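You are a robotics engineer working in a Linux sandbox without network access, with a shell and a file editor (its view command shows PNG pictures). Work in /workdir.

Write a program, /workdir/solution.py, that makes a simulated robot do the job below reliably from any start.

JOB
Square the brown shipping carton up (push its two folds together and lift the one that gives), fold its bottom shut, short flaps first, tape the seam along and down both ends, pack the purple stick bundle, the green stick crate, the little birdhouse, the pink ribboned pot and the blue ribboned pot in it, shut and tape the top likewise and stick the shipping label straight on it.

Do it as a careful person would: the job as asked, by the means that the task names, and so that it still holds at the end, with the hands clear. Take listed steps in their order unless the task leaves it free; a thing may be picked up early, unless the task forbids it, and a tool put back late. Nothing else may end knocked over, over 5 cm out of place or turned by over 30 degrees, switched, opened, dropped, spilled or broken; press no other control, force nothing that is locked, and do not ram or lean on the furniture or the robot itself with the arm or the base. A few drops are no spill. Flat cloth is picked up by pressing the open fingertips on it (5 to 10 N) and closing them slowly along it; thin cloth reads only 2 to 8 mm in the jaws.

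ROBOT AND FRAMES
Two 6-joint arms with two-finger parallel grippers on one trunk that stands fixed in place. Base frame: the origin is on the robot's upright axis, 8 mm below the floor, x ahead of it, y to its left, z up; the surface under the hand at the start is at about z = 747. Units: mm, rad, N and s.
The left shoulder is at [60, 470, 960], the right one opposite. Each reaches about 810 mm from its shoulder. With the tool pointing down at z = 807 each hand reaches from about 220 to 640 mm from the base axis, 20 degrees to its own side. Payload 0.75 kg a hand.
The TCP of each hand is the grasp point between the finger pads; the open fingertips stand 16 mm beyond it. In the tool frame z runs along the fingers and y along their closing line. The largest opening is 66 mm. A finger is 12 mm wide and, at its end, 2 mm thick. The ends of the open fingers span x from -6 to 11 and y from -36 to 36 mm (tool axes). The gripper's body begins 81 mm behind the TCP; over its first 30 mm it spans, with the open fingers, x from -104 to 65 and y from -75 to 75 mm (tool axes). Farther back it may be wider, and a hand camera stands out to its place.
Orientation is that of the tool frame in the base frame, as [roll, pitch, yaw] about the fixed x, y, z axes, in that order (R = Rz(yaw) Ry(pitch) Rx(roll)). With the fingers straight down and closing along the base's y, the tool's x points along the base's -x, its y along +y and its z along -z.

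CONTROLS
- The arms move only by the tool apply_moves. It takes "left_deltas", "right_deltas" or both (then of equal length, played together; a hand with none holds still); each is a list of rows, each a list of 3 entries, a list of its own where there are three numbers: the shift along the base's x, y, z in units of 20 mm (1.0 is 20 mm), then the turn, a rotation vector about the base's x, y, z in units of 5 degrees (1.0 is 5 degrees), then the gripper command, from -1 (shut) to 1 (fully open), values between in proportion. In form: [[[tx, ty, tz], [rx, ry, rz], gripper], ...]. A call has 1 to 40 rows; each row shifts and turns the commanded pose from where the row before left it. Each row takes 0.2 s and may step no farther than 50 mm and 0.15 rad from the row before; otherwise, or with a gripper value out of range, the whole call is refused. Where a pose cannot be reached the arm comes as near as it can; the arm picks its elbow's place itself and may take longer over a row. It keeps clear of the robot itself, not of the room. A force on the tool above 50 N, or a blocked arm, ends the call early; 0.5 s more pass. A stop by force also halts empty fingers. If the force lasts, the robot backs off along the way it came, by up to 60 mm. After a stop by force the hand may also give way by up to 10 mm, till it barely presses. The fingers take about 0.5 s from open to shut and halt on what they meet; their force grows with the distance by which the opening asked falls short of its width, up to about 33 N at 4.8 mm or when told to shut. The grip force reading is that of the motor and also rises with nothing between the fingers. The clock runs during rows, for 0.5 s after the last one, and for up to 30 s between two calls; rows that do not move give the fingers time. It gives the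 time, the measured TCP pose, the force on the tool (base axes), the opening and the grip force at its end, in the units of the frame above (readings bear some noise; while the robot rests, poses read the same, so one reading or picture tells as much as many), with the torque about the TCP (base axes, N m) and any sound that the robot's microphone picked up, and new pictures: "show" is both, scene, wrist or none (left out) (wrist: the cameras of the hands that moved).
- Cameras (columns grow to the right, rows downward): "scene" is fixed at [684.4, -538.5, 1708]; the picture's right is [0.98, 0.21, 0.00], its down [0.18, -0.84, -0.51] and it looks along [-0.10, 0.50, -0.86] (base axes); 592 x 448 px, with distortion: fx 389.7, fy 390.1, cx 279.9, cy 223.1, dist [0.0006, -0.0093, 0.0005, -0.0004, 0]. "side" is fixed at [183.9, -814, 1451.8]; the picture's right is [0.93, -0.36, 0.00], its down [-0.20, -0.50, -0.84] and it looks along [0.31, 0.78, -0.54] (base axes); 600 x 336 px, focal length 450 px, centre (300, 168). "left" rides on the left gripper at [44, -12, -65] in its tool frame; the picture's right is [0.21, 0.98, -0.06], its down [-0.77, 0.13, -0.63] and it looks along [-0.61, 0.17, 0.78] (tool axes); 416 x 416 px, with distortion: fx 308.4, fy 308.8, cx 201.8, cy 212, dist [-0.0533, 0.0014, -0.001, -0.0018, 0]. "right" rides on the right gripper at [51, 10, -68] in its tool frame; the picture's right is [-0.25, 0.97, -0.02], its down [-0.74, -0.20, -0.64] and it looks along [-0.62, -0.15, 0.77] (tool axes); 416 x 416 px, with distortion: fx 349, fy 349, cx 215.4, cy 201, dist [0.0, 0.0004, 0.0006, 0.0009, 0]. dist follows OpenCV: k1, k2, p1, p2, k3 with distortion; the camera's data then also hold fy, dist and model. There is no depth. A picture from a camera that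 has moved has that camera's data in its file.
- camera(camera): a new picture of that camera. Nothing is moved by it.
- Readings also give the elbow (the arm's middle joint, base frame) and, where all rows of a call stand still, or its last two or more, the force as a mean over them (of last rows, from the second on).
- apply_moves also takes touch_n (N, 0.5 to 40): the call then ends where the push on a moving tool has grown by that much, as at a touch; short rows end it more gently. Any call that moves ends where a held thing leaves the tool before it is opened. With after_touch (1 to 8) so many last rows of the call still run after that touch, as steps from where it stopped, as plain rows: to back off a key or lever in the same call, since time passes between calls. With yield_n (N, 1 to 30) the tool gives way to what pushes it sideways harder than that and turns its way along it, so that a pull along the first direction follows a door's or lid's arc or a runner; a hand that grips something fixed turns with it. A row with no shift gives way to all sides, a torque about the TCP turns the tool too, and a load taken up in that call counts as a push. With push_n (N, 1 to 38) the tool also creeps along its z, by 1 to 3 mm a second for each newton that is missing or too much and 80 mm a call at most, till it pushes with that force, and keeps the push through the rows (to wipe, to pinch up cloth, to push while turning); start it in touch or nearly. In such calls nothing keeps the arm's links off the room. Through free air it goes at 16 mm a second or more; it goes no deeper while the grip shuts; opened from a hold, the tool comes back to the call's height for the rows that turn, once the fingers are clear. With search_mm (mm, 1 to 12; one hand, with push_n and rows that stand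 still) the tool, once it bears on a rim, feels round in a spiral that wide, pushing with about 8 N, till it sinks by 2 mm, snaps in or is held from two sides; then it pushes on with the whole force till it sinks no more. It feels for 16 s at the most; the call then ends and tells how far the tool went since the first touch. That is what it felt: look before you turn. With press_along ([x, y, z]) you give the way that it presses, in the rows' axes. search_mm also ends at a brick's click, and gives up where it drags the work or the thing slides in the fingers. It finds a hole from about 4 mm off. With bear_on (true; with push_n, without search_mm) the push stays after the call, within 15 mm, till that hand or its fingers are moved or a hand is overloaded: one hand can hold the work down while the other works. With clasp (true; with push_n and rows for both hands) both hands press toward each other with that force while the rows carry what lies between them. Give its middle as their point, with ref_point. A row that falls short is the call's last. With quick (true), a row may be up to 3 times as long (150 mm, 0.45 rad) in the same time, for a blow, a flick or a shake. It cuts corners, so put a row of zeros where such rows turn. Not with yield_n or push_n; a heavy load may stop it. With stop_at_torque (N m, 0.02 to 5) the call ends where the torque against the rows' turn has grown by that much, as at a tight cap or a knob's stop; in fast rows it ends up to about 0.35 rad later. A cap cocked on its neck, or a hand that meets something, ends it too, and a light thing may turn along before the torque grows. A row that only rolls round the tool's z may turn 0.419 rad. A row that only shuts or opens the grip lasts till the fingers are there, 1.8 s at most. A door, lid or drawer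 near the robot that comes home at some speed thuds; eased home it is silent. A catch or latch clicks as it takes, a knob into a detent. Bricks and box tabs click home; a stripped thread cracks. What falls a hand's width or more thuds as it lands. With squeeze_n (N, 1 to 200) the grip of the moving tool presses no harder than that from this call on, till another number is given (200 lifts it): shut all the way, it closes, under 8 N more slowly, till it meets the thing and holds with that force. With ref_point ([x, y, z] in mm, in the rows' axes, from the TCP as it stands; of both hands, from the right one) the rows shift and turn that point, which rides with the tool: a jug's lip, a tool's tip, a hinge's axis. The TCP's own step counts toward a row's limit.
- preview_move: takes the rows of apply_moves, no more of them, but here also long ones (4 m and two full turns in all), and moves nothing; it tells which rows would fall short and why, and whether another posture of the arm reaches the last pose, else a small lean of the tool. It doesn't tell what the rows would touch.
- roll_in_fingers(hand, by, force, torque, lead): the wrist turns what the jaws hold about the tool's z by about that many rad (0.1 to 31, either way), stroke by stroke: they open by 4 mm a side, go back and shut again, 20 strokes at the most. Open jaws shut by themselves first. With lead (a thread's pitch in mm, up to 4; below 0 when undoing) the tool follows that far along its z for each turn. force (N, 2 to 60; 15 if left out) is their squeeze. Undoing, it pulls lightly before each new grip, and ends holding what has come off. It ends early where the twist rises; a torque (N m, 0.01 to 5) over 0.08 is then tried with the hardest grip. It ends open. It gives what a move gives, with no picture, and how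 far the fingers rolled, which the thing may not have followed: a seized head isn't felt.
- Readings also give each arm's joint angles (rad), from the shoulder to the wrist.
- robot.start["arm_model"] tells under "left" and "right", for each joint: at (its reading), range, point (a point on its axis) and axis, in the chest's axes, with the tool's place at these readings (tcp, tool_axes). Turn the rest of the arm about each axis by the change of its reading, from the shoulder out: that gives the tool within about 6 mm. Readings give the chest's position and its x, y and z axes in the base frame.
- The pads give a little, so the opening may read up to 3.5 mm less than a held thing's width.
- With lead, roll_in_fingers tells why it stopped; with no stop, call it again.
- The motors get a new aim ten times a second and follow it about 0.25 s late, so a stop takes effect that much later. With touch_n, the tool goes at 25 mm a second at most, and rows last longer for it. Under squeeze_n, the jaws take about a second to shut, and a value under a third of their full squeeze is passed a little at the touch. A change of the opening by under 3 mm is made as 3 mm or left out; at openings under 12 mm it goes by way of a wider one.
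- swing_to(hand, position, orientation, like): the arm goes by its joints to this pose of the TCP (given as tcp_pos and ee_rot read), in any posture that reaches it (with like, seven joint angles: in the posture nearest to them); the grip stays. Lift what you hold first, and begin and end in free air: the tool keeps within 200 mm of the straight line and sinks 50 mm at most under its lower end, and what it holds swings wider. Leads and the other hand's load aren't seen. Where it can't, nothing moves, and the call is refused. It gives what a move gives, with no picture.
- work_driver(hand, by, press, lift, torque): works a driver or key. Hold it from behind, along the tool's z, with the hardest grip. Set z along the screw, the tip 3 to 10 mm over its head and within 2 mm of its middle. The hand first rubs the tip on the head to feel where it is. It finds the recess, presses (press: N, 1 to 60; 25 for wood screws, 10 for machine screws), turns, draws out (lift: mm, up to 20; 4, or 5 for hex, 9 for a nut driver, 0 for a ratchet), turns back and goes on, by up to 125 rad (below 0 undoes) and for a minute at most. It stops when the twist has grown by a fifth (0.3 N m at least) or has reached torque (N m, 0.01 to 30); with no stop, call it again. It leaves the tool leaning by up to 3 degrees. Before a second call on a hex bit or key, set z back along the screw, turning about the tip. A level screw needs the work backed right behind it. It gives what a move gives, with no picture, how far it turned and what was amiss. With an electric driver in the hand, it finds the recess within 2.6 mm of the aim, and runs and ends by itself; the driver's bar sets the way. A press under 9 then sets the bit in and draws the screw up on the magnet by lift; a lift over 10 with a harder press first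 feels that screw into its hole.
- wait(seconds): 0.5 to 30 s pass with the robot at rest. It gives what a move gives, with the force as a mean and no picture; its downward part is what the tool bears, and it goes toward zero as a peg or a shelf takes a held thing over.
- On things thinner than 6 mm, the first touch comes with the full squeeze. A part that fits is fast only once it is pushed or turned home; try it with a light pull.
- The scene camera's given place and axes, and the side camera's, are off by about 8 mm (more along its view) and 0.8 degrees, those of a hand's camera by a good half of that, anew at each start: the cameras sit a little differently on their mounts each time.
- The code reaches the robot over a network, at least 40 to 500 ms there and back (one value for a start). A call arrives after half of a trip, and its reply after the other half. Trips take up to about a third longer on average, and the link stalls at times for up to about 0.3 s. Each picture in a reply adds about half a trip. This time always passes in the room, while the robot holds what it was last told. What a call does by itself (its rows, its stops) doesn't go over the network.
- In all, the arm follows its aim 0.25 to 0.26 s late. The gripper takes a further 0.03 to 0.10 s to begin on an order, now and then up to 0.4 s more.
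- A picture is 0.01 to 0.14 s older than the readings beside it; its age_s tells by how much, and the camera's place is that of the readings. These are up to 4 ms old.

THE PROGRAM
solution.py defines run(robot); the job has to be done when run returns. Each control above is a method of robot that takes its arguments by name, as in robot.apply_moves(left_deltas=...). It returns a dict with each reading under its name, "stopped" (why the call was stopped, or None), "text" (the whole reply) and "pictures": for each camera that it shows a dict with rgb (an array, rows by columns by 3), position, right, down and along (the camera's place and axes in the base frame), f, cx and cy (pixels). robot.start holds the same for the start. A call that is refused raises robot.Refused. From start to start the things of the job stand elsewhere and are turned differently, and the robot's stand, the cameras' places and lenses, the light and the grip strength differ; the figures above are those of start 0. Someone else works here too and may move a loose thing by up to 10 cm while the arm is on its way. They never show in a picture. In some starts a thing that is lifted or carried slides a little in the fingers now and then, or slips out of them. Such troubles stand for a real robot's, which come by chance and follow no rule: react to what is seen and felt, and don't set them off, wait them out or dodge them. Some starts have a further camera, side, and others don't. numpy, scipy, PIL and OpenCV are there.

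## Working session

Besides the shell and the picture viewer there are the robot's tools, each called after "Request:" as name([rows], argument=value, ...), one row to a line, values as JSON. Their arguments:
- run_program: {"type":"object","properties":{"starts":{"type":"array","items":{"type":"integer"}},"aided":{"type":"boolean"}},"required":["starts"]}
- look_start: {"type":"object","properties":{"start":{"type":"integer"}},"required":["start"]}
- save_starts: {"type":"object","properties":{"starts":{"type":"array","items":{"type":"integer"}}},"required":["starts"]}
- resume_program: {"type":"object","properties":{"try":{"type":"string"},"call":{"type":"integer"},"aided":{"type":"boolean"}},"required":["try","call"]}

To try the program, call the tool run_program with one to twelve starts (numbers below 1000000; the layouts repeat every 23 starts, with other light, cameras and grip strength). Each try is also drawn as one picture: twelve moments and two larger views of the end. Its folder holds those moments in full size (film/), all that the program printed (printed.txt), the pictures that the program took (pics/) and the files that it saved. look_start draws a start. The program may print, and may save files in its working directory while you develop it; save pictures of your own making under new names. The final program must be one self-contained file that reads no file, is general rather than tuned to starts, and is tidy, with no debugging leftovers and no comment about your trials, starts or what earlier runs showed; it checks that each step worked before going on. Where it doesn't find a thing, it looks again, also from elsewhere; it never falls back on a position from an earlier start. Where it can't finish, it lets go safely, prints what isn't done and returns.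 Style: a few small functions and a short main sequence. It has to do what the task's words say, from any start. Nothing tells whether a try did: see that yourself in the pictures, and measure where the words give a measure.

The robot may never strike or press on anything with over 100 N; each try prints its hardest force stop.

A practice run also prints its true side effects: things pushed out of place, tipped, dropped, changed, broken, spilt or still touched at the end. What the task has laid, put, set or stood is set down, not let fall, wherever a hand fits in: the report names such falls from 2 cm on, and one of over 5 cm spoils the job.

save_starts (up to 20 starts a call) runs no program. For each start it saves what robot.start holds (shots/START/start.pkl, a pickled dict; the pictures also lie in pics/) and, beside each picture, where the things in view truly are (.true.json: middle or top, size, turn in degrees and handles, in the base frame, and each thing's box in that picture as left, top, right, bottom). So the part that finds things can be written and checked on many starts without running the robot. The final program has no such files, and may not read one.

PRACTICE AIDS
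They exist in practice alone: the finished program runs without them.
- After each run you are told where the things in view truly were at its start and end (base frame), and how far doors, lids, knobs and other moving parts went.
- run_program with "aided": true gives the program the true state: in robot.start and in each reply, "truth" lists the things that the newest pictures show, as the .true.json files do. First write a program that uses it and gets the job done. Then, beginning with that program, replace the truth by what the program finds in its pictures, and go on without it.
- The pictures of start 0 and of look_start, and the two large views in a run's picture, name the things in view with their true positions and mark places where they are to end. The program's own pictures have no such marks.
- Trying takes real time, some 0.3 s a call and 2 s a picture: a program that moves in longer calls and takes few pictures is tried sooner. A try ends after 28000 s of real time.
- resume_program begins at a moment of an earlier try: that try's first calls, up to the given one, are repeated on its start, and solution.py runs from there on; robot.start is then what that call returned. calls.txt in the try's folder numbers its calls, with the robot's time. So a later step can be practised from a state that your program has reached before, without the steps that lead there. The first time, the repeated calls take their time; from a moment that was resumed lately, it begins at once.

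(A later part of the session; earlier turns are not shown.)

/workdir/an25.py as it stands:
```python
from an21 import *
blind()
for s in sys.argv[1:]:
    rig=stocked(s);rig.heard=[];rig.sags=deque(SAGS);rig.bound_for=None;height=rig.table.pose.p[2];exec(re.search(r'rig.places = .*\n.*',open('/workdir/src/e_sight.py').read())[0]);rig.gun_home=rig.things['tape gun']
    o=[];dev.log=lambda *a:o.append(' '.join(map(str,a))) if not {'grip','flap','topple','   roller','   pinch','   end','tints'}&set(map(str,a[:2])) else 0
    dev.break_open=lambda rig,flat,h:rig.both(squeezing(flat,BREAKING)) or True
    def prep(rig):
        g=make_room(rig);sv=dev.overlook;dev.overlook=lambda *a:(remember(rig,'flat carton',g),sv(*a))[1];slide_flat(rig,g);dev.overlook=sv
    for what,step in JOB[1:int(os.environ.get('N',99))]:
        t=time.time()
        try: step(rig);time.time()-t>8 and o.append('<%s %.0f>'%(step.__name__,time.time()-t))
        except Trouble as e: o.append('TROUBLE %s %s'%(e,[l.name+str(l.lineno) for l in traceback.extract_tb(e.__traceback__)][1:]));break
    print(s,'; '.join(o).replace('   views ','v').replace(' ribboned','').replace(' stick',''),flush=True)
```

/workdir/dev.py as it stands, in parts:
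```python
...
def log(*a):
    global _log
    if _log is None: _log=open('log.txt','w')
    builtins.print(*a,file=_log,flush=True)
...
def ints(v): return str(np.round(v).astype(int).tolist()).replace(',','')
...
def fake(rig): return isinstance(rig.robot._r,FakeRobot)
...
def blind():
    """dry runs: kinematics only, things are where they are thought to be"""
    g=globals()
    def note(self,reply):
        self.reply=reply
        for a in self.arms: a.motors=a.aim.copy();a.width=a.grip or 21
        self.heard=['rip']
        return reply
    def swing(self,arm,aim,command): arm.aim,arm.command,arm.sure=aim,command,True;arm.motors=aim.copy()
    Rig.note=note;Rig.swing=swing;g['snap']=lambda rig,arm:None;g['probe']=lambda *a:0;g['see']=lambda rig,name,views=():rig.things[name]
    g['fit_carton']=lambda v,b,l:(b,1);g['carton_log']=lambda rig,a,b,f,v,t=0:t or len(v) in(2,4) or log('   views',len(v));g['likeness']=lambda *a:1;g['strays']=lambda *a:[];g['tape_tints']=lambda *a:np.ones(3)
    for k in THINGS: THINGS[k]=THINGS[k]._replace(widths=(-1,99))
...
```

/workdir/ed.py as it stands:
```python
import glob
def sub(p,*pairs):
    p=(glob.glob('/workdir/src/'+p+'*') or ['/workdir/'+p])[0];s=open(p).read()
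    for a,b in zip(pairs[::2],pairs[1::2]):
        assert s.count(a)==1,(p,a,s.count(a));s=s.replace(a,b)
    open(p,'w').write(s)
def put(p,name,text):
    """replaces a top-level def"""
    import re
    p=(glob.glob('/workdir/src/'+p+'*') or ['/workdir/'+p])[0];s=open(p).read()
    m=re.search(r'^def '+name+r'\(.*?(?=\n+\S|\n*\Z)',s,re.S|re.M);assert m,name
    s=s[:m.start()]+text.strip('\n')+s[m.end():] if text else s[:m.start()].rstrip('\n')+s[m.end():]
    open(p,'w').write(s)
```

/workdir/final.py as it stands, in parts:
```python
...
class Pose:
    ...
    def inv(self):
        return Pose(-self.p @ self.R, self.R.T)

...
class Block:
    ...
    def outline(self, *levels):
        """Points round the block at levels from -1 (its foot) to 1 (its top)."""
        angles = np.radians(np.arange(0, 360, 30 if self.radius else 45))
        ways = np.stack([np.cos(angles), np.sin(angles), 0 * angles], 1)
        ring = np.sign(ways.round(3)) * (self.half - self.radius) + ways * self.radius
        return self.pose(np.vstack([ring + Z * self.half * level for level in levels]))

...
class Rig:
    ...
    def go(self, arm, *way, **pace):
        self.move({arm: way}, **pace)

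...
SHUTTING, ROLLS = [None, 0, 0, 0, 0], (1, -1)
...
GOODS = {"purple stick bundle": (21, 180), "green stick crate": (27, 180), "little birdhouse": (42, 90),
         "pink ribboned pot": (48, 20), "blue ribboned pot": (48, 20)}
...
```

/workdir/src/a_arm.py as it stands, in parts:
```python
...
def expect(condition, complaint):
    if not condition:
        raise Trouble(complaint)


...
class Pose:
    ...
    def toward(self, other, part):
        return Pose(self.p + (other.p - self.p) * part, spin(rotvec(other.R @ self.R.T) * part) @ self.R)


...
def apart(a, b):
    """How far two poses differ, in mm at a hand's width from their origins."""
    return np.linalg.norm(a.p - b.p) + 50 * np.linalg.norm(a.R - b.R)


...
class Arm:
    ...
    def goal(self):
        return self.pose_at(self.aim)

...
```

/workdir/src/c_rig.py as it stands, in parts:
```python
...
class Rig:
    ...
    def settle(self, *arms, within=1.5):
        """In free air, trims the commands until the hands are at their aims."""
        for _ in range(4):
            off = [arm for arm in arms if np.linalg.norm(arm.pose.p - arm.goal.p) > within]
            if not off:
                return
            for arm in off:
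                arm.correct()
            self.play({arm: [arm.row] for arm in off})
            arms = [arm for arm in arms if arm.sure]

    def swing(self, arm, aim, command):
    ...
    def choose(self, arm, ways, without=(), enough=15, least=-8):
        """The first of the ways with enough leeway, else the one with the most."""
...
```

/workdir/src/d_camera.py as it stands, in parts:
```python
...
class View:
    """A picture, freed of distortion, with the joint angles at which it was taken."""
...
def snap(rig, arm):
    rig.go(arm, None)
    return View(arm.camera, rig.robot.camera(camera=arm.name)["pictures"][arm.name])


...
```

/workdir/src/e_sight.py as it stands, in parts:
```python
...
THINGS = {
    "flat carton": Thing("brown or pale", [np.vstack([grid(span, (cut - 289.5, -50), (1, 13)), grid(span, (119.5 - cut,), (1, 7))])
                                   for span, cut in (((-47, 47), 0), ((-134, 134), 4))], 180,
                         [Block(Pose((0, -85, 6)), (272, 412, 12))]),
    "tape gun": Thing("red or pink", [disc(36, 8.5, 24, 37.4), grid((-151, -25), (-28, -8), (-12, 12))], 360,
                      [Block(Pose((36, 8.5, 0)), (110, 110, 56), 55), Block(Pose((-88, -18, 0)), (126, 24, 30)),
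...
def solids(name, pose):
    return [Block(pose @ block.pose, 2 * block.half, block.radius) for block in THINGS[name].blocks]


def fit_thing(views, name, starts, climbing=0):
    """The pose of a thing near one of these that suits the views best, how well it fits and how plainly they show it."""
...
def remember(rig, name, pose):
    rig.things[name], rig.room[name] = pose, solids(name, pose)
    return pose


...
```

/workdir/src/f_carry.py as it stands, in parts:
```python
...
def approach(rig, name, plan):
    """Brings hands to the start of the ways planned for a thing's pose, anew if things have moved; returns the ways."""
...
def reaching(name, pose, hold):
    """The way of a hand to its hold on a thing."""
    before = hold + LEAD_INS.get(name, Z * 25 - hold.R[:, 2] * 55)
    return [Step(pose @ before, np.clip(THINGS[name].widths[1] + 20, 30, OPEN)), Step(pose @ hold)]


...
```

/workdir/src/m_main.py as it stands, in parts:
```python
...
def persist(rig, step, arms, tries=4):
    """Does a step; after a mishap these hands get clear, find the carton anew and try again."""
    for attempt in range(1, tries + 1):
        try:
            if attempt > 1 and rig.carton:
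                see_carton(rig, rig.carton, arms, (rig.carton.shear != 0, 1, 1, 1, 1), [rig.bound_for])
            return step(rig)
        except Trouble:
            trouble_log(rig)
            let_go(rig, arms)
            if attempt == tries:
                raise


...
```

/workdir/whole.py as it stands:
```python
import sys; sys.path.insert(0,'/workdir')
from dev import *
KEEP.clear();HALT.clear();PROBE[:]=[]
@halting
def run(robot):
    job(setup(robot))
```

View /workdir/tmp/m.png

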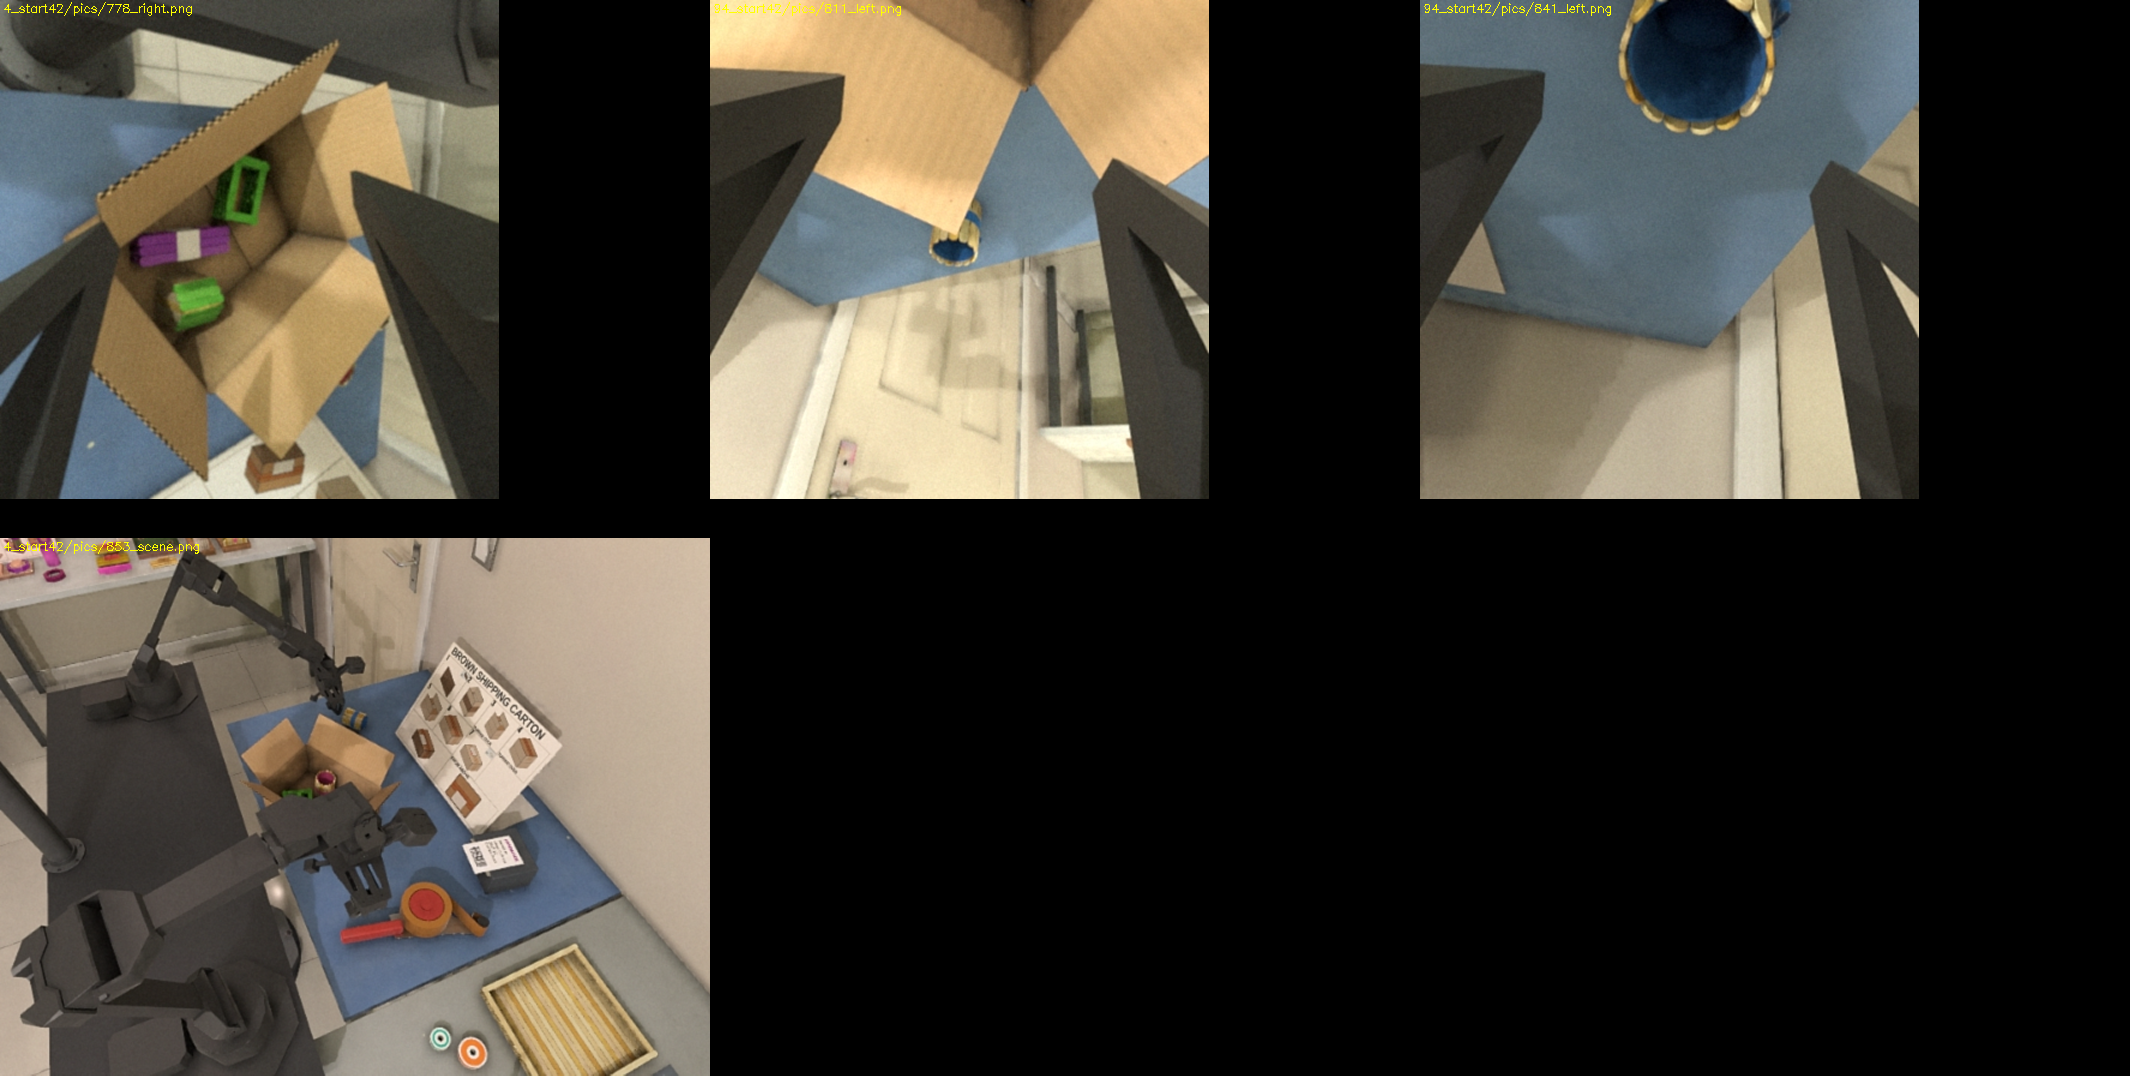

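```bash
cd /workdir && python3 - <<'E'
from ed import *
put('f_','pick_up','''def close_in(rig, arm, name, hold):
    """Leads open fingers round a thing, with a last look from half way."""
    def halfway():
        before, grip = reaching(name, rig.things[name], hold)
        rig.go(arm, before.to.toward(grip.to, 0.42), speed=60)
        rig.settle(arm)

    if name in GOODS:
        halfway()
        pose, fit, _ = fit_thing([snap(rig, arm)], name, [rig.things[name]]);log('   closer %.2f'%fit,(pose.p-rig.things[name].p)@arm.pose.R[:,:2])
        expect(apart(pose, rig.things[name]) < 15, f"the {name} is not where it was")
        remember(rig, name, pose)
        halfway()
    rig.go(arm, rig.things[name] @ hold, speed=50);centred_log(rig,arm,name)
    expect(np.linalg.norm(arm.pose.p - arm.goal.p) < 9, f"a finger has met the {name}")
    rig.settle(arm)


def pick_up(rig, arm, name, grips):
    """Grips a thing with the first of these poses in its own frame that the hand has room for."""
    def plan(pose):
        return {arm: rig.choose(arm, (reaching(name, pose, hold) for hold in grips), [name])}

    grip = approach(rig, name, plan)[arm][-1].to
    hold = rig.things[name].inv @ grip
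    close_in(rig, arm, name, hold)
    rig.go(arm, SHUTTING);log(rig.robot.n,'grip',name,arm.name,arm.width)
    least, most = THINGS[name].widths
    expect(least <= arm.width <= most, f"the fingers did not shut on the {name} as they should")
    arm.held, arm.hold, arm.load = name, hold, (THINGS[name].kg, hold.inv(X * 10))
    arm.cargo = np.vstack([block.outline(-1, 1) for block in solids(name, hold.inv)])
    del rig.room[name]''')
sub('m_','''            if attempt > 1 and rig.carton:''','''            expect(not any(arm.held for arm in arms), "a hand could not put its load down")
            if attempt > 1 and rig.carton:''')
sub('c_','''            arms = [arm for arm in arms if arm.sure]
''','''            arms = [arm for arm in arms if arm.sure];settle_log(self,off,_)
''')
open('/workdir/dev.py','a').write('''
def centred_log(rig,arm,name):
    if fake(rig): return
    e=(arm.pose.p-arm.goal.p)@arm.pose.R
    if name not in GOODS: return log('   lag',e)
    pose,fit,_=fit_thing([View(arm.camera, rig.robot.camera(camera=arm.name)["pictures"][arm.name])],name,[rig.things[name]]);log('   lag',e,'centred %.1f'%arm.pose.inv(pose.p)[1])
SETTLE=[]
def settle_log(rig,off,k):
    if k==0: SETTLE.clear()
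    a=off[0];SETTLE.append(ints(np.degrees(a.motors-a.aim)[:5]*10))
    if k==3 and np.linalg.norm(a.pose.p-a.goal.p)>3: log('   unsettled',rig.robot.n,a.name,ints(a.pose.p-a.goal.p),*SETTLE)
''')
E
cat build.py brief.py; cp whole.py solution.py; N=3 python3 an25.py 4
```

```text
"""src/*.py -> final.py without the practice calls"""
import ast,glob,re
DEV={'log','probe','seen_log','carton_log','keep','gun_in_hand','stowed_log','trouble_log','dump'}
src=''.join(open(f).read().rstrip('\n')+'\n' for f in sorted(glob.glob('/workdir/src/*.py')))
lines=src.split('\n');cuts=[]
for n in ast.walk(ast.parse(src)):
    if isinstance(n,ast.Expr):
        v=n.value.values[-1] if isinstance(n.value,ast.BoolOp) else n.value
        if isinstance(v,ast.Call) and getattr(v.func,'id','') in DEV: assert n.lineno==n.end_lineno;cuts.append((n.lineno-1,n.col_offset,n.end_col_offset))
for k,a,b in sorted(cuts,reverse=True):
    l=lines[k];head,tail=l[:a],l[b:]
    l=head[:-1]+tail if head.endswith(';') else head+tail.lstrip(';')
    lines[k]=l if l.strip() else None
out='\n'.join(l for l in lines if l is not None);compile(out,'final','exec');open('/workdir/final.py','w').write(out)
assert not DEV&set(re.findall(r'(?<![\w.])(\w+)\(',out)),DEV&set(re.findall(r'(?<![\w.])(\w+)\(',out))
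print(out.count('\n'),'lines; long:',sum(len(l)>130 for l in out.split('\n')),'semicolons:',[l for l in out.split('\n') if re.search(r';\S',l)])
"""brief.py TRY [pattern]: the telling lines of each start's log"""
import sys,glob,re
pat=sys.argv[2] if len(sys.argv)>2 else 'TROUBLE|STOP|HALT|lost|REFUSED'
for d in sorted(glob.glob('/workdir/runs/%03d_*'%int(sys.argv[1])),key=lambda d:int(d.split('start')[1])):
    try: L=open(d+'/log.txt').read().split('\n')
    except OSError: L=[]
    m=[l.split()[2:4] for l in L if l.startswith('== mark') and 'trouble' not in l]
    o=[]
    for k,l in enumerate(L):
        if re.search(pat,l):
            if l.startswith('TROUBLE'): l='@'+next((x.split()[2] for x in L[k:k+3] if x.startswith('== mark')),'')+l[7:]
            o.append(re.sub(r"['\[\],]|; the commanded.*| ribboned| stick|the ",'',re.sub(' +',' ',l.strip()))[:150])
    print(d.split('start')[1],'done' if m and m[-1][1:]==['9'] else m[-1:], '; '.join(o),open(d+'/printed.txt').read()[-300:].strip())Traceback (most recent call last):
  File "/workdir/an25.py", line 11, in <module>
    try: step(rig);time.time()-t>8 and o.append('<%s %.0f>'%(step.__name__,time.time()-t))
         ~~~~^^^^^
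  File "/workdir/src/l_clear.py", line 98, in make_room
    if not any(put_aside(rig, name, space) for name in awkward):
           ~~~^^^^^^^^^^^^^^^^^^^^^^^^^^^^^^^^^^^^^^^^^^^^^^^^^
  File "/workdir/src/l_clear.py", line 98, in <genexpr>
    if not any(put_aside(rig, name, space) for name in awkward):
               ~~~~~~~~~^^^^^^^^^^^^^^^^^^
  File "/workdir/src/l_clear.py", line 75, in put_aside
    pick_up(rig, arm, name, fitting)
    ~~~~~~~^^^^^^^^^^^^^^^^^^^^^^^^^
  File "/workdir/src/f_carry.py", line 103, in pick_up
    close_in(rig, arm, name, hold)
    ~~~~~~~~^^^^^^^^^^^^^^^^^^^^^^
  File "/workdir/src/f_carry.py", line 87, in close_in
    pose, fit, _ = fit_thing([snap(rig, arm)], name, [rig.things[name]]);log('   closer %.2f'%fit,(pose.p-rig.things[name].p)@arm.pose.R[:,:2])
                   ~~~~~~~~~^^^^^^^^^^^^^^^^^^^^^^^^^^^^^^^^^^^^^^^^^^^^
  File "/workdir/src/e_sight.py", line 142, in fit_thing
    seen = showing(views, starts[0](middle))
  File "/workdir/src/e_sight.py", line 93, in showing
    return sorted(views, key=lambda view: (np.abs(view.project(point) / view.camera.size - 0.5).max() > 0.5,
           ~~~~~~^^^^^^^^^^^^^^^^^^^^^^^^^^^^^^^^^^^^^^^^^^^^^^^^^^^^^^^^^^^^^^^^^^^^^^^^^^^^^^^^^^^^^^^^^^^
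                                           unit(point - view.pose.p)[2]))[:most]
                                           ^^^^^^^^^^^^^^^^^^^^^^^^^^^^^^
  File "/workdir/src/e_sight.py", line 93, in <lambda>
    return sorted(views, key=lambda view: (np.abs(view.project(point) / view.camera.size - 0.5).max() > 0.5,
                                                  ^^^^^^^^^^^^
AttributeError: 'NoneType' object has no attribute 'project'
```

```bash
cd /workdir && sed -i "s/g\['fit_carton'\]=lambda v,b,l:(b,1);/g['fit_carton']=lambda v,b,l:(b,1);g['fit_thing']=lambda v,n,s:(s[0],1,1);g['locate']=lambda v,n,s,r:(s,1);g['seen_log']=lambda *a:0;/" dev.py && sed -i "s/'trouble_log','dump'}/'trouble_log','dump','centred_log','settle_log'}/" build.py && sed -i "s/'tints'}/'tints','   miss','   closer 1.00','   peeled','   on lid'}/" an25.py && python3 an25.py 4 && python3 build.py
```

```text
4 flat to [450 20 735] -12; aside tape gun right [426 -380] to [426 -388] -21; aside purple bundle left [441 185] to [373 220] 21; aside little birdhouse left [545 167] to [581 184] 0; back [9 -9] -21; stowage 7.5 l-15[-12 0 -150] l-30[24 -48 -60] l15[12 84 -90] l-42[-36 -72 -135] l-15[-48 48 180]; <pack 16>; back [0 26] -10; TROUBLE the right arm has no room for its work ['stick_label51', 'peel_label25', 'pick_up101', 'approach38', 'plan99', 'choose125']
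1921 lines; long: 8 semicolons: []
```

Request:
run_program(starts=[46,47,48,49,50,51,52,53,54,55,56,57], aided=true)

```text
start 46: the program ran to its end; ended at 3023 s after 1410 calls; force stops 0; side effects: none; picture: runs/106_start46/film.png
truly, at the start (base frame, mm): purple stick bundle middle [516.0, 292.0, 759.0], turned -144.0 degrees; brown shipping carton inside top [430.0, 64.0, 836.0], turned -103.0 degrees; green stick crate middle [339.0, 274.0, 763.0], turned 88.0 degrees; little birdhouse middle [656.0, 253.0, 778.0], turned 127.0 degrees; pink ribboned pot middle [431.0, 319.0, 778.0], turned -156.0 degrees; blue ribboned pot middle [726.0, 272.0, 778.0], turned 133.0 degrees; shipping label middle [655.0, -393.0, 823.0], turned -79.0 degrees; brown shipping carton back bottom flap middle [344.0, -90.0, 759.0], turned to 0.0 degrees (shut 90.0, open 0.0); brown shipping carton right bottom flap middle [340.0, -125.0, 752.0], turned to -0.0 degrees (shut 90.0, open 0.0); brown shipping carton back wall middle [435.0, -112.0, 759.0], turned to 178.0 degrees (shut 90.0, open 0.0); brown shipping carton front bottom flap middle [382.0, 75.0, 749.0], turned to 0.0 degrees (shut 90.0, open 0.0); brown shipping carton left bottom flap middle [394.0, 108.0, 756.0], turned to 0.0 degrees (shut 90.0, open 0.0); brown shipping carton right wall middle [427.0, -146.0, 752.0], turned to 2.0 degrees (shut 90.0, open 0.0); brown shipping carton left wall middle [482.0, 88.0, 756.0], turned to 2.0 degrees (shut 90.0, open 0.0); brown shipping carton back top flap middle [527.0, -133.0, 759.0], turned to 0.0 degrees (shut 90.0, open 0.0); brown shipping carton front top flap middle [565.0, 33.0, 749.0], turned to 0.0 degrees (shut 90.0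, open 0.0)
truly, at the end (base frame, mm): brown shipping carton middle [452.0, 17.0, 800.0], turned -37.0 degrees; purple stick bundle middle [357.0, -44.0, 767.0], turned -128.0 degrees; brown shipping carton inside top [399.0, -52.0, 755.0], turned -37.0 degrees; green stick crate middle [405.0, -92.0, 770.0], turned -100.0 degrees; little birdhouse middle [328.0, -1.0, 786.0], turned -38.0 degrees; pink ribboned pot middle [474.0, -82.0, 785.0], turned -180.0 degrees; blue ribboned pot middle [435.0, -22.0, 782.0], turned 175.0 degrees; shipping label middle [655.0, -393.0, 823.0], turned -79.0 degrees; brown shipping carton left top flap middle [338.0, -5.0, 847.0], turned to 90.0 degrees (shut 90.0, open 0.0); brown shipping carton back top flap middle [375.0, -88.0, 851.0], turned to 89.6 degrees (shut 90.0, open 0.0); brown shipping carton front top flap middle [426.0, -17.0, 850.0], turned to 90.3 degrees (shut 90.0, open 0.0); brown shipping carton left wall middle [303.0, 21.0, 800.0], turned to 89.2 degrees (shut 90.0, open 0.0); brown shipping carton back wall middle [348.0, -123.0, 800.0], turned to 90.8 degrees (shut 90.0, open 0.0); brown shipping carton right top flap middle [462.0, -101.0, 847.0], turned to 90.0 degrees (shut 90.0, open 0.0); red tape gun middle [427.0, -361.0, 776.0], turned 54.0 degrees; brown shipping carton right wall middle [497.0, -127.0, 800.0], turned to 89.2 degrees (shut 90.0, open 0.0)
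truly, parts that move: brown shipping carton back bottom flap turns from 90 (shut) to 0 (open) degrees: 0 at the start, -4.5 to 90.3 on the way, 90 at the end; brown shipping carton right bottom flap turns from 90 (shut) to 0 (open) degrees: -0 at the start, -0 to 98.1 on the way, 89.7 at the end; brown shipping carton back wall turns from 90 (shut) to 0 (open) degrees: 178 at the start, 90 to 178 on the way, 90.8 at the end; brown shipping carton front bottom flap turns from 90 (shut) to 0 (open) degrees: 0 at the start, 0 to 90.3 on the way, 90 at the end; brown shipping carton left bottom flap turns from 90 (shut) to 0 (open) degrees: 0 at the start, 0 to 95.1 on the way, 89.7 at the end; brown shipping carton right wall turns from 90 (shut) to 0 (open) degrees: 2 at the start, 2 to 90 on the way, 89.2 at the end; brown shipping carton left wall turns from 90 (shut) to 0 (open) degrees: 2 at the start, 2 to 90 on the way, 89.2 at the end; brown shipping carton back top flap turns from 90 (shut) to 0 (open) degrees: 0 at the start, -84.4 to 90.3 on the way, 89.6 at the end

start 47: the program ran to its end; ended at 2901 s after 1236 calls; force stops 1, the hardest at 50 N; side effects: none; picture: runs/106_start47/film.png
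truly, at the start (base frame, mm): brown shipping carton middle [472.0, 12.0, 752.0], turned -94.0 degrees; purple stick bundle middle [374.0, 332.0, 762.0], turned -7.0 degrees; brown shipping carton inside top [428.0, 15.0, 838.0], turned -94.0 degrees; green stick crate middle [583.0, 216.0, 766.0], turned -88.0 degrees; little birdhouse middle [483.0, 339.0, 781.0], turned -154.0 degrees; pink ribboned pot middle [639.0, 305.0, 780.0], turned -94.0 degrees; blue ribboned pot middle [352.0, 229.0, 780.0], turned 84.0 degrees; shipping label middle [643.0, -416.0, 825.0], turned -94.0 degrees; brown shipping carton back bottom flap middle [367.0, -151.0, 761.0], turned to 0.0 degrees (shut 90.0, open 0.0); brown shipping carton back wall middle [460.0, -158.0, 761.0], turned to 178.0 degrees (shut 90.0, open 0.0); brown shipping carton front bottom flap middle [378.0, 18.0, 752.0], turned to 0.0 degrees (shut 90.0, open 0.0); brown shipping carton left bottom flap middle [385.0, 53.0, 759.0], turned to 0.0 degrees (shut 90.0, open 0.0); brown shipping carton left wall middle [474.0, 47.0, 759.0], turned to 2.0 degrees (shut 90.0, open 0.0); brown shipping carton back top flap middle [554.0, -164.0, 761.0], turned to 0.0 degrees (shut 90.0, open 0.0); red tape gun middle [407.0, -385.0, 779.0], turned 16.0 degrees; brown shipping carton front top flap middle [566.0, 5.0, 752.0], turned to 0.0 degrees (shut 90.0, open 0.0)
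truly, at the end (base frame, mm): brown shipping carton middle [458.0, 18.0, 802.0], turned -38.0 degrees; purple stick bundle middle [394.0, -56.0, 769.0], turned -96.0 degrees; brown shipping carton inside top [404.0, -50.0, 758.0], turned -38.0 degrees; green stick crate middle [457.0, -57.0, 773.0], turned -6.0 degrees; little birdhouse middle [339.0, 14.0, 788.0], turned -39.0 degrees; pink ribboned pot middle [332.0, -58.0, 787.0], turned 135.0 degrees; blue ribboned pot middle [436.0, -111.0, 788.0], turned 0.0 degrees; shipping label middle [376.0, -86.0, 855.0], turned 53.0 degrees; red tape gun middle [407.0, -410.0, 779.0], turned 26.0 degrees; teal satin reel middle [417.0, -603.0, 758.0], turned -94.0 degrees; brown shipping carton back wall middle [352.0, -120.0, 802.0], turned to 90.5 degrees (shut 90.0, open 0.0); brown shipping carton back top flap middle [379.0, -86.0, 853.0], turned to 90.2 degrees (shut 90.0, open 0.0); orange satin reel middle [417.0, -681.0, 758.0], turned -94.0 degrees; brown shipping carton right top flap middle [467.0, -99.0, 849.0], turned to 89.9 degrees (shut 90.0, open 0.0)
truly, parts that move: brown shipping carton back bottom flap turns from 90 (shut) to 0 (open) degrees: 0 at the start, -4.1 to 90.3 on the way, 90 at the end; brown shipping carton back wall turns from 90 (shut) to 0 (open) degrees: 178 at the start, 90.3 to 178 on the way, 90.5 at the end; brown shipping carton front bottom flap turns from 90 (shut) to 0 (open) degrees: 0 at the start, 0 to 90.3 on the way, 90 at the end; brown shipping carton left bottom flap turns from 90 (shut) to 0 (open) degrees: 0 at the start, -0.3 to 95.6 on the way, 89.7 at the end; brown shipping carton left wall turns from 90 (shut) to 0 (open) degrees: 2 at the start, 2 to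 89.7 on the way, 89.5 at the end; brown shipping carton back top flap turns from 90 (shut) to 0 (open) degrees: 0 at the start, -82.7 to 90.3 on the way, 90.2 at the end; brown shipping carton front top flap turns from 90 (shut) to 0 (open) degrees: 0 at the start, -83.7 to 90.3 on the way, 90.2 at the end; brown shipping carton left top flap turns from 90 (shut) to 0 (open) degrees: 0 at the start, -77 to 96 on the way, 89.9 at the end

start 48: the program ran to its end; ended at 2380 s after 1132 calls; force stops 0; side effects: pc carton is still touched; pc carton front top is still touched; pc carton right top is still touched; picture: runs/106_start48/film.png
truly, at the start (base frame, mm): brown shipping carton middle [280.0, 204.0, 735.0], turned -79.0 degrees; purple stick bundle middle [250.0, 453.0, 745.0], turned 4.0 degrees; brown shipping carton inside top [237.0, 195.0, 821.0], turned -79.0 degrees; green stick crate middle [447.0, 301.0, 749.0], turned 70.0 degrees; little birdhouse middle [378.0, 403.0, 764.0], turned 108.0 degrees; pink ribboned pot middle [431.0, 450.0, 763.0], turned 63.0 degrees; blue ribboned pot middle [526.0, 440.0, 763.0], turned -73.0 degrees; shipping label middle [713.0, -205.0, 808.0], turned -102.0 degrees; brown shipping carton back wall middle [314.0, 37.0, 744.0], turned to 178.0 degrees (shut 90.0, open 0.0); brown shipping carton back bottom flap middle [222.0, 19.0, 744.0], turned to 0.0 degrees (shut 90.0, open 0.0); brown shipping carton back top flap middle [406.0, 55.0, 744.0], turned to 0.0 degrees (shut 90.0, open 0.0); brown shipping carton left wall middle [274.0, 238.0, 742.0], turned to 2.0 degrees (shut 90.0, open 0.0); brown shipping carton left bottom flap middle [185.0, 220.0, 742.0], turned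 to 0.0 degrees (shut 90.0, open 0.0); brown shipping carton front top flap middle [372.0, 222.0, 735.0], turned to 0.0 degrees (shut 90.0, open 0.0); brown shipping carton left top flap middle [362.0, 256.0, 742.0], turned to 0.0 degrees (shut 90.0, open 0.0); red tape gun middle [437.0, -189.0, 762.0], turned 89.0 degrees
truly, at the end (base frame, mm): brown shipping carton middle [441.0, -4.0, 785.0], turned -42.0 degrees; purple stick bundle middle [383.0, -46.0, 752.0], turned 168.0 degrees; brown shipping carton inside top [382.0, -68.0, 741.0], turned -42.0 degrees; green stick crate middle [400.0, -123.0, 756.0], turned -101.0 degrees; little birdhouse middle [466.0, -98.0, 771.0], turned -11.0 degrees; pink ribboned pot middle [335.0, -99.0, 769.0], turned -67.0 degrees; blue ribboned pot middle [374.0, 10.0, 771.0], turned -8.0 degrees; shipping label middle [713.0, -205.0, 808.0], turned -102.0 degrees; brown shipping carton right top flap middle [471.0, -149.0, 875.0], turned to 6.0 degrees (shut 90.0, open 0.0); brown shipping carton front top flap middle [440.0, -5.0, 879.0], turned to 2.4 degrees (shut 90.0, open 0.0); brown shipping carton left top flap middle [327.0, -16.0, 835.0], turned to 86.7 degrees (shut 90.0, open 0.0); brown shipping carton back top flap middle [325.0, -140.0, 879.0], turned to -7.5 degrees (shut 90.0, open 0.0); brown shipping carton left wall middle [294.0, 12.0, 785.0], turned to 87.8 degrees (shut 90.0, open 0.0); brown shipping carton right wall middle [475.0, -152.0, 785.0], turned to 87.8 degrees (shut 90.0, open 0.0); brown shipping carton back wall middle [329.0, -136.0, 785.0], turned to 92.2 degrees (shut 90.0, open 0.0); brown shipping carton right bottom flap middle [442.0, -124.0, 738.0], turned to 89.7 degrees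 (shut 90.0, open 0.0)
truly, parts that move: brown shipping carton back wall turns from 90 (shut) to 0 (open) degrees: 178 at the start, 90.2 to 178 on the way, 92.2 at the end; brown shipping carton back bottom flap turns from 90 (shut) to 0 (open) degrees: 0 at the start, -4 to 90.3 on the way, 90 at the end; brown shipping carton back top flap turns from 90 (shut) to 0 (open) degrees: 0 at the start, -78.8 to 8.8 on the way, -7.5 at the end; brown shipping carton left wall turns from 90 (shut) to 0 (open) degrees: 2 at the start, 2 to 89.8 on the way, 87.8 at the end; brown shipping carton left bottom flap turns from 90 (shut) to 0 (open) degrees: 0 at the start, 0 to 96 on the way, 89.7 at the end; brown shipping carton front top flap turns from 90 (shut) to 0 (open) degrees: 0 at the start, -77.2 to 8.4 on the way, 2.4 at the end; brown shipping carton left top flap turns from 90 (shut) to 0 (open) degrees: 0 at the start, -76.3 to 92.3 on the way, 86.7 at the end; brown shipping carton front bottom flap turns from 90 (shut) to 0 (open) degrees: 0 at the start, -0.2 to 90.3 on the way, 90 at the end

start 49: the program ran to its end; ended at 3413 s after 1450 calls; force stops 0; side effects: none; picture: runs/106_start49/film.png
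truly, at the start (base frame, mm): brown shipping carton middle [426.0, 45.0, 751.0], turned -79.0 degrees; purple stick bundle middle [480.0, 260.0, 762.0], turned 16.0 degrees; brown shipping carton inside top [382.0, 36.0, 838.0], turned -79.0 degrees; green stick crate middle [330.0, 310.0, 766.0], turned 40.0 degrees; little birdhouse middle [627.0, 61.0, 781.0], turned -77.0 degrees; pink ribboned pot middle [587.0, 408.0, 780.0], turned 41.0 degrees; blue ribboned pot middle [626.0, 169.0, 780.0], turned 161.0 degrees; shipping label middle [665.0, -301.0, 825.0], turned -83.0 degrees; brown shipping carton back bottom flap middle [368.0, -140.0, 761.0], turned to 0.0 degrees (shut 90.0, open 0.0); brown shipping carton right bottom flap middle [378.0, -174.0, 754.0], turned to -0.0 degrees (shut 90.0, open 0.0); brown shipping carton back wall middle [460.0, -122.0, 761.0], turned to 178.0 degrees (shut 90.0, open 0.0); brown shipping carton front bottom flap middle [334.0, 26.0, 751.0], turned to 0.0 degrees (shut 90.0, open 0.0); brown shipping carton left bottom flap middle [331.0, 61.0, 758.0], turned to 0.0 degrees (shut 90.0, open 0.0); brown shipping carton left wall middle [419.0, 79.0, 758.0], turned to 2.0 degrees (shut 90.0, open 0.0); brown shipping carton back top flap middle [552.0, -103.0, 761.0], turned to 0.0 degrees (shut 90.0, open 0.0); brown shipping carton right top flap middle [555.0, -138.0, 754.0], turned to -0.0 degrees (shut 90.0, open 0.0)
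truly, at the end (base frame, mm): brown shipping carton middle [435.0, 36.0, 802.0], turned -41.0 degrees; purple stick bundle middle [339.0, 2.0, 769.0], turned 139.0 degrees; brown shipping carton inside top [378.0, -30.0, 757.0], turned -41.0 degrees; green stick crate middle [437.0, -58.0, 773.0], turned 153.0 degrees; little birdhouse middle [392.0, 22.0, 787.0], turned -40.0 degrees; pink ribboned pot middle [299.0, -32.0, 787.0], turned -120.0 degrees; blue ribboned pot middle [393.0, -106.0, 787.0], turned 60.0 degrees; shipping label middle [665.0, -301.0, 825.0], turned -83.0 degrees; teal satin reel middle [423.0, -540.0, 758.0], turned -39.0 degrees; red tape gun middle [446.0, -306.0, 779.0], turned -14.0 degrees; orange satin reel middle [439.0, -659.0, 758.0], turned -119.0 degrees; brown shipping carton back top flap middle [352.0, -65.0, 853.0], turned to 89.7 degrees (shut 90.0, open 0.0); brown shipping carton back wall middle [324.0, -98.0, 802.0], turned to 91.2 degrees (shut 90.0, open 0.0); brown shipping carton right top flap middle [438.0, -83.0, 849.0], turned to 90.0 degrees (shut 90.0, open 0.0)
truly, parts that move: brown shipping carton back bottom flap turns from 90 (shut) to 0 (open) degrees: 0 at the start, -4.3 to 90.3 on the way, 90 at the end; brown shipping carton right bottom flap turns from 90 (shut) to 0 (open) degrees: -0 at the start, -0 to 102.7 on the way, 89.7 at the end; brown shipping carton back wall turns from 90 (shut) to 0 (open) degrees: 178 at the start, 89.2 to 178 on the way, 91.2 at the end; brown shipping carton front bottom flap turns from 90 (shut) to 0 (open) degrees: 0 at the start, 0 to 90.3 on the way, 90 at the end; brown shipping carton left bottom flap turns from 90 (shut) to 0 (open) degrees: 0 at the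 start, 0 to 95.4 on the way, 89.7 at the end; brown shipping carton left wall turns from 90 (shut) to 0 (open) degrees: 2 at the start, 2 to 90.8 on the way, 88.8 at the end; brown shipping carton back top flap turns from 90 (shut) to 0 (open) degrees: 0 at the start, -82.7 to 90.3 on the way, 89.7 at the end; brown shipping carton right top flap turns from 90 (shut) to 0 (open) degrees: -0 at the start, -78 to 100.1 on the way, 90 at the end

start 50: the program ran to its end; ended at 1517 s after 670 calls; force stops 1, the hardest at 75 N; side effects: pc carton back bottom is still touched; picture: runs/106_start50/film.png
truly, at the start (base frame, mm): brown shipping carton middle [439.0, -19.0, 734.0], turned -89.0 degrees; purple stick bundle middle [437.0, 184.0, 744.0], turned 126.0 degrees; brown shipping carton inside top [394.0, -19.0, 821.0], turned -89.0 degrees; green stick crate middle [398.0, 299.0, 748.0], turned 15.0 degrees; little birdhouse middle [543.0, 166.0, 763.0], turned 143.0 degrees; pink ribboned pot middle [657.0, 174.0, 763.0], turned -171.0 degrees; blue ribboned pot middle [551.0, 295.0, 763.0], turned -49.0 degrees; shipping label middle [634.0, -390.0, 807.0], turned -94.0 degrees; brown shipping carton left bottom flap middle [348.0, 16.0, 741.0], turned to 0.0 degrees (shut 90.0, open 0.0); brown shipping carton left wall middle [438.0, 17.0, 741.0], turned to 2.0 degrees (shut 90.0, open 0.0); brown shipping carton front bottom flap middle [345.0, -20.0, 734.0], turned to 0.0 degrees (shut 90.0, open 0.0); brown shipping carton back bottom flap middle [347.0, -190.0, 744.0], turned to 0.0 degrees (shut 90.0, open 0.0); brown shipping carton left top flap middle [528.0, 18.0, 741.0], turned to 0.0 degrees (shut 90.0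, open 0.0); brown shipping carton right bottom flap middle [351.0, -225.0, 737.0], turned to -0.0 degrees (shut 90.0, open 0.0); brown shipping carton front top flap middle [532.0, -17.0, 734.0], turned to 0.0 degrees (shut 90.0, open 0.0); brown shipping carton back wall middle [441.0, -188.0, 744.0], turned to 178.0 degrees (shut 90.0, open 0.0)
truly, at the end (base frame, mm): brown shipping carton middle [301.0, -40.0, 869.0], turned -47.0 degrees; purple stick bundle middle [435.0, 210.0, 744.0], turned -169.0 degrees; brown shipping carton inside top [365.0, 19.0, 913.0], turned -47.0 degrees; green stick crate middle [398.0, 299.0, 748.0], turned 15.0 degrees; little birdhouse middle [560.0, 167.0, 763.0], turned 143.0 degrees; pink ribboned pot middle [657.0, 174.0, 763.0], turned -171.0 degrees; blue ribboned pot middle [551.0, 295.0, 763.0], turned -49.0 degrees; shipping label middle [634.0, -390.0, 807.0], turned -94.0 degrees; brown shipping carton back bottom flap middle [398.0, 47.0, 919.0], turned to 90.0 degrees (shut 90.0, open 0.0); brown shipping carton back wall middle [430.0, 77.0, 869.0], turned to 90.7 degrees (shut 90.0, open 0.0); brown shipping carton right bottom flap middle [419.0, -39.0, 916.0], turned to 89.7 degrees (shut 90.0, open 0.0); brown shipping carton front bottom flap middle [333.0, -11.0, 920.0], turned to 89.7 degrees (shut 90.0, open 0.0); brown shipping carton left bottom flap middle [312.0, 76.0, 916.0], turned to 89.7 degrees (shut 90.0, open 0.0); brown shipping carton right wall middle [448.0, -71.0, 869.0], turned to 89.3 degrees (shut 90.0, open 0.0); brown shipping carton left wall middle [283.0, 108.0, 869.0], turned to 89.3 degrees (shut 90.0, open 0.0); brown shipping carton back top flap middle [430.0, 76.0, 775.0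], turned to 0.3 degrees (shut 90.0, open 0.0)
truly, parts that move: brown shipping carton left bottom flap turns from 90 (shut) to 0 (open) degrees: 0 at the start, -0.1 to 96.2 on the way, 89.7 at the end; brown shipping carton left wall turns from 90 (shut) to 0 (open) degrees: 2 at the start, 2 to 90.6 on the way, 89.3 at the end; brown shipping carton front bottom flap turns from 90 (shut) to 0 (open) degrees: 0 at the start, -0.2 to 90.3 on the way, 89.7 at the end; brown shipping carton back bottom flap turns from 90 (shut) to 0 (open) degrees: 0 at the start, -3.3 to 90.3 on the way, 90 at the end; brown shipping carton left top flap turns from 90 (shut) to 0 (open) degrees: 0 at the start, 0 to 0 on the way, 0 at the end; brown shipping carton right bottom flap turns from 90 (shut) to 0 (open) degrees: -0 at the start, -0 to 102.6 on the way, 89.7 at the end; brown shipping carton front top flap turns from 90 (shut) to 0 (open) degrees: 0 at the start, 0 to 2.9 on the way, 1.6 at the end; brown shipping carton back wall turns from 90 (shut) to 0 (open) degrees: 178 at the start, 89.4 to 178 on the way, 90.7 at the end

start 51: the program ran to its end; ended at 2747 s after 1376 calls; force stops 0; side effects: none; picture: runs/106_start51/film.png
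truly, at the start (base frame, mm): brown shipping carton middle [429.0, 104.0, 733.0], turned -90.0 degrees; purple stick bundle middle [643.0, 146.0, 743.0], turned -100.0 degrees; brown shipping carton inside top [384.0, 105.0, 820.0], turned -90.0 degrees; green stick crate middle [353.0, 312.0, 747.0], turned 9.0 degrees; little birdhouse middle [646.0, 320.0, 762.0], turned -153.0 degrees; pink ribboned pot middle [451.0, 269.0, 762.0], turned 93.0 degrees; blue ribboned pot middle [412.0, 410.0, 762.0], turned -10.0 degrees; shipping label middle [690.0, -314.0, 806.0], turned -88.0 degrees; brown shipping carton back bottom flap middle [334.0, -65.0, 743.0], turned to 0.0 degrees (shut 90.0, open 0.0); brown shipping carton right bottom flap middle [338.0, -100.0, 736.0], turned to -0.0 degrees (shut 90.0, open 0.0); brown shipping carton back wall middle [428.0, -66.0, 743.0], turned to 178.0 degrees (shut 90.0, open 0.0); brown shipping carton right wall middle [428.0, -101.0, 736.0], turned to 2.0 degrees (shut 90.0, open 0.0); brown shipping carton front bottom flap middle [335.0, 105.0, 733.0], turned to 0.0 degrees (shut 90.0, open 0.0); brown shipping carton left bottom flap middle [339.0, 140.0, 740.0], turned to 0.0 degrees (shut 90.0, open 0.0); brown shipping carton left wall middle [429.0, 139.0, 740.0], turned to 2.0 degrees (shut 90.0, open 0.0); brown shipping carton left top flap middle [519.0, 139.0, 740.0], turned to 0.0 degrees (shut 90.0, open 0.0)
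truly, at the end (base frame, mm): brown shipping carton middle [458.0, 29.0, 784.0], turned -36.0 degrees; purple stick bundle middle [398.0, -48.0, 750.0], turned 84.0 degrees; brown shipping carton inside top [407.0, -41.0, 739.0], turned -36.0 degrees; green stick crate middle [461.0, -48.0, 754.0], turned -8.0 degrees; little birdhouse middle [356.0, 11.0, 769.0], turned 53.0 degrees; pink ribboned pot middle [335.0, -48.0, 769.0], turned 46.0 degrees; blue ribboned pot middle [440.0, -108.0, 769.0], turned -93.0 degrees; shipping label middle [379.0, -69.0, 836.0], turned 55.0 degrees; red tape gun middle [457.0, -313.0, 760.0], turned -30.0 degrees; teal satin reel middle [485.0, -523.0, 739.0], turned -88.0 degrees; orange satin reel middle [493.0, -600.0, 739.0], turned -88.0 degrees; brown shipping carton back top flap middle [382.0, -77.0, 834.0], turned to 90.2 degrees (shut 90.0, open 0.0); brown shipping carton back wall middle [356.0, -112.0, 784.0], turned to 90.7 degrees (shut 90.0, open 0.0)
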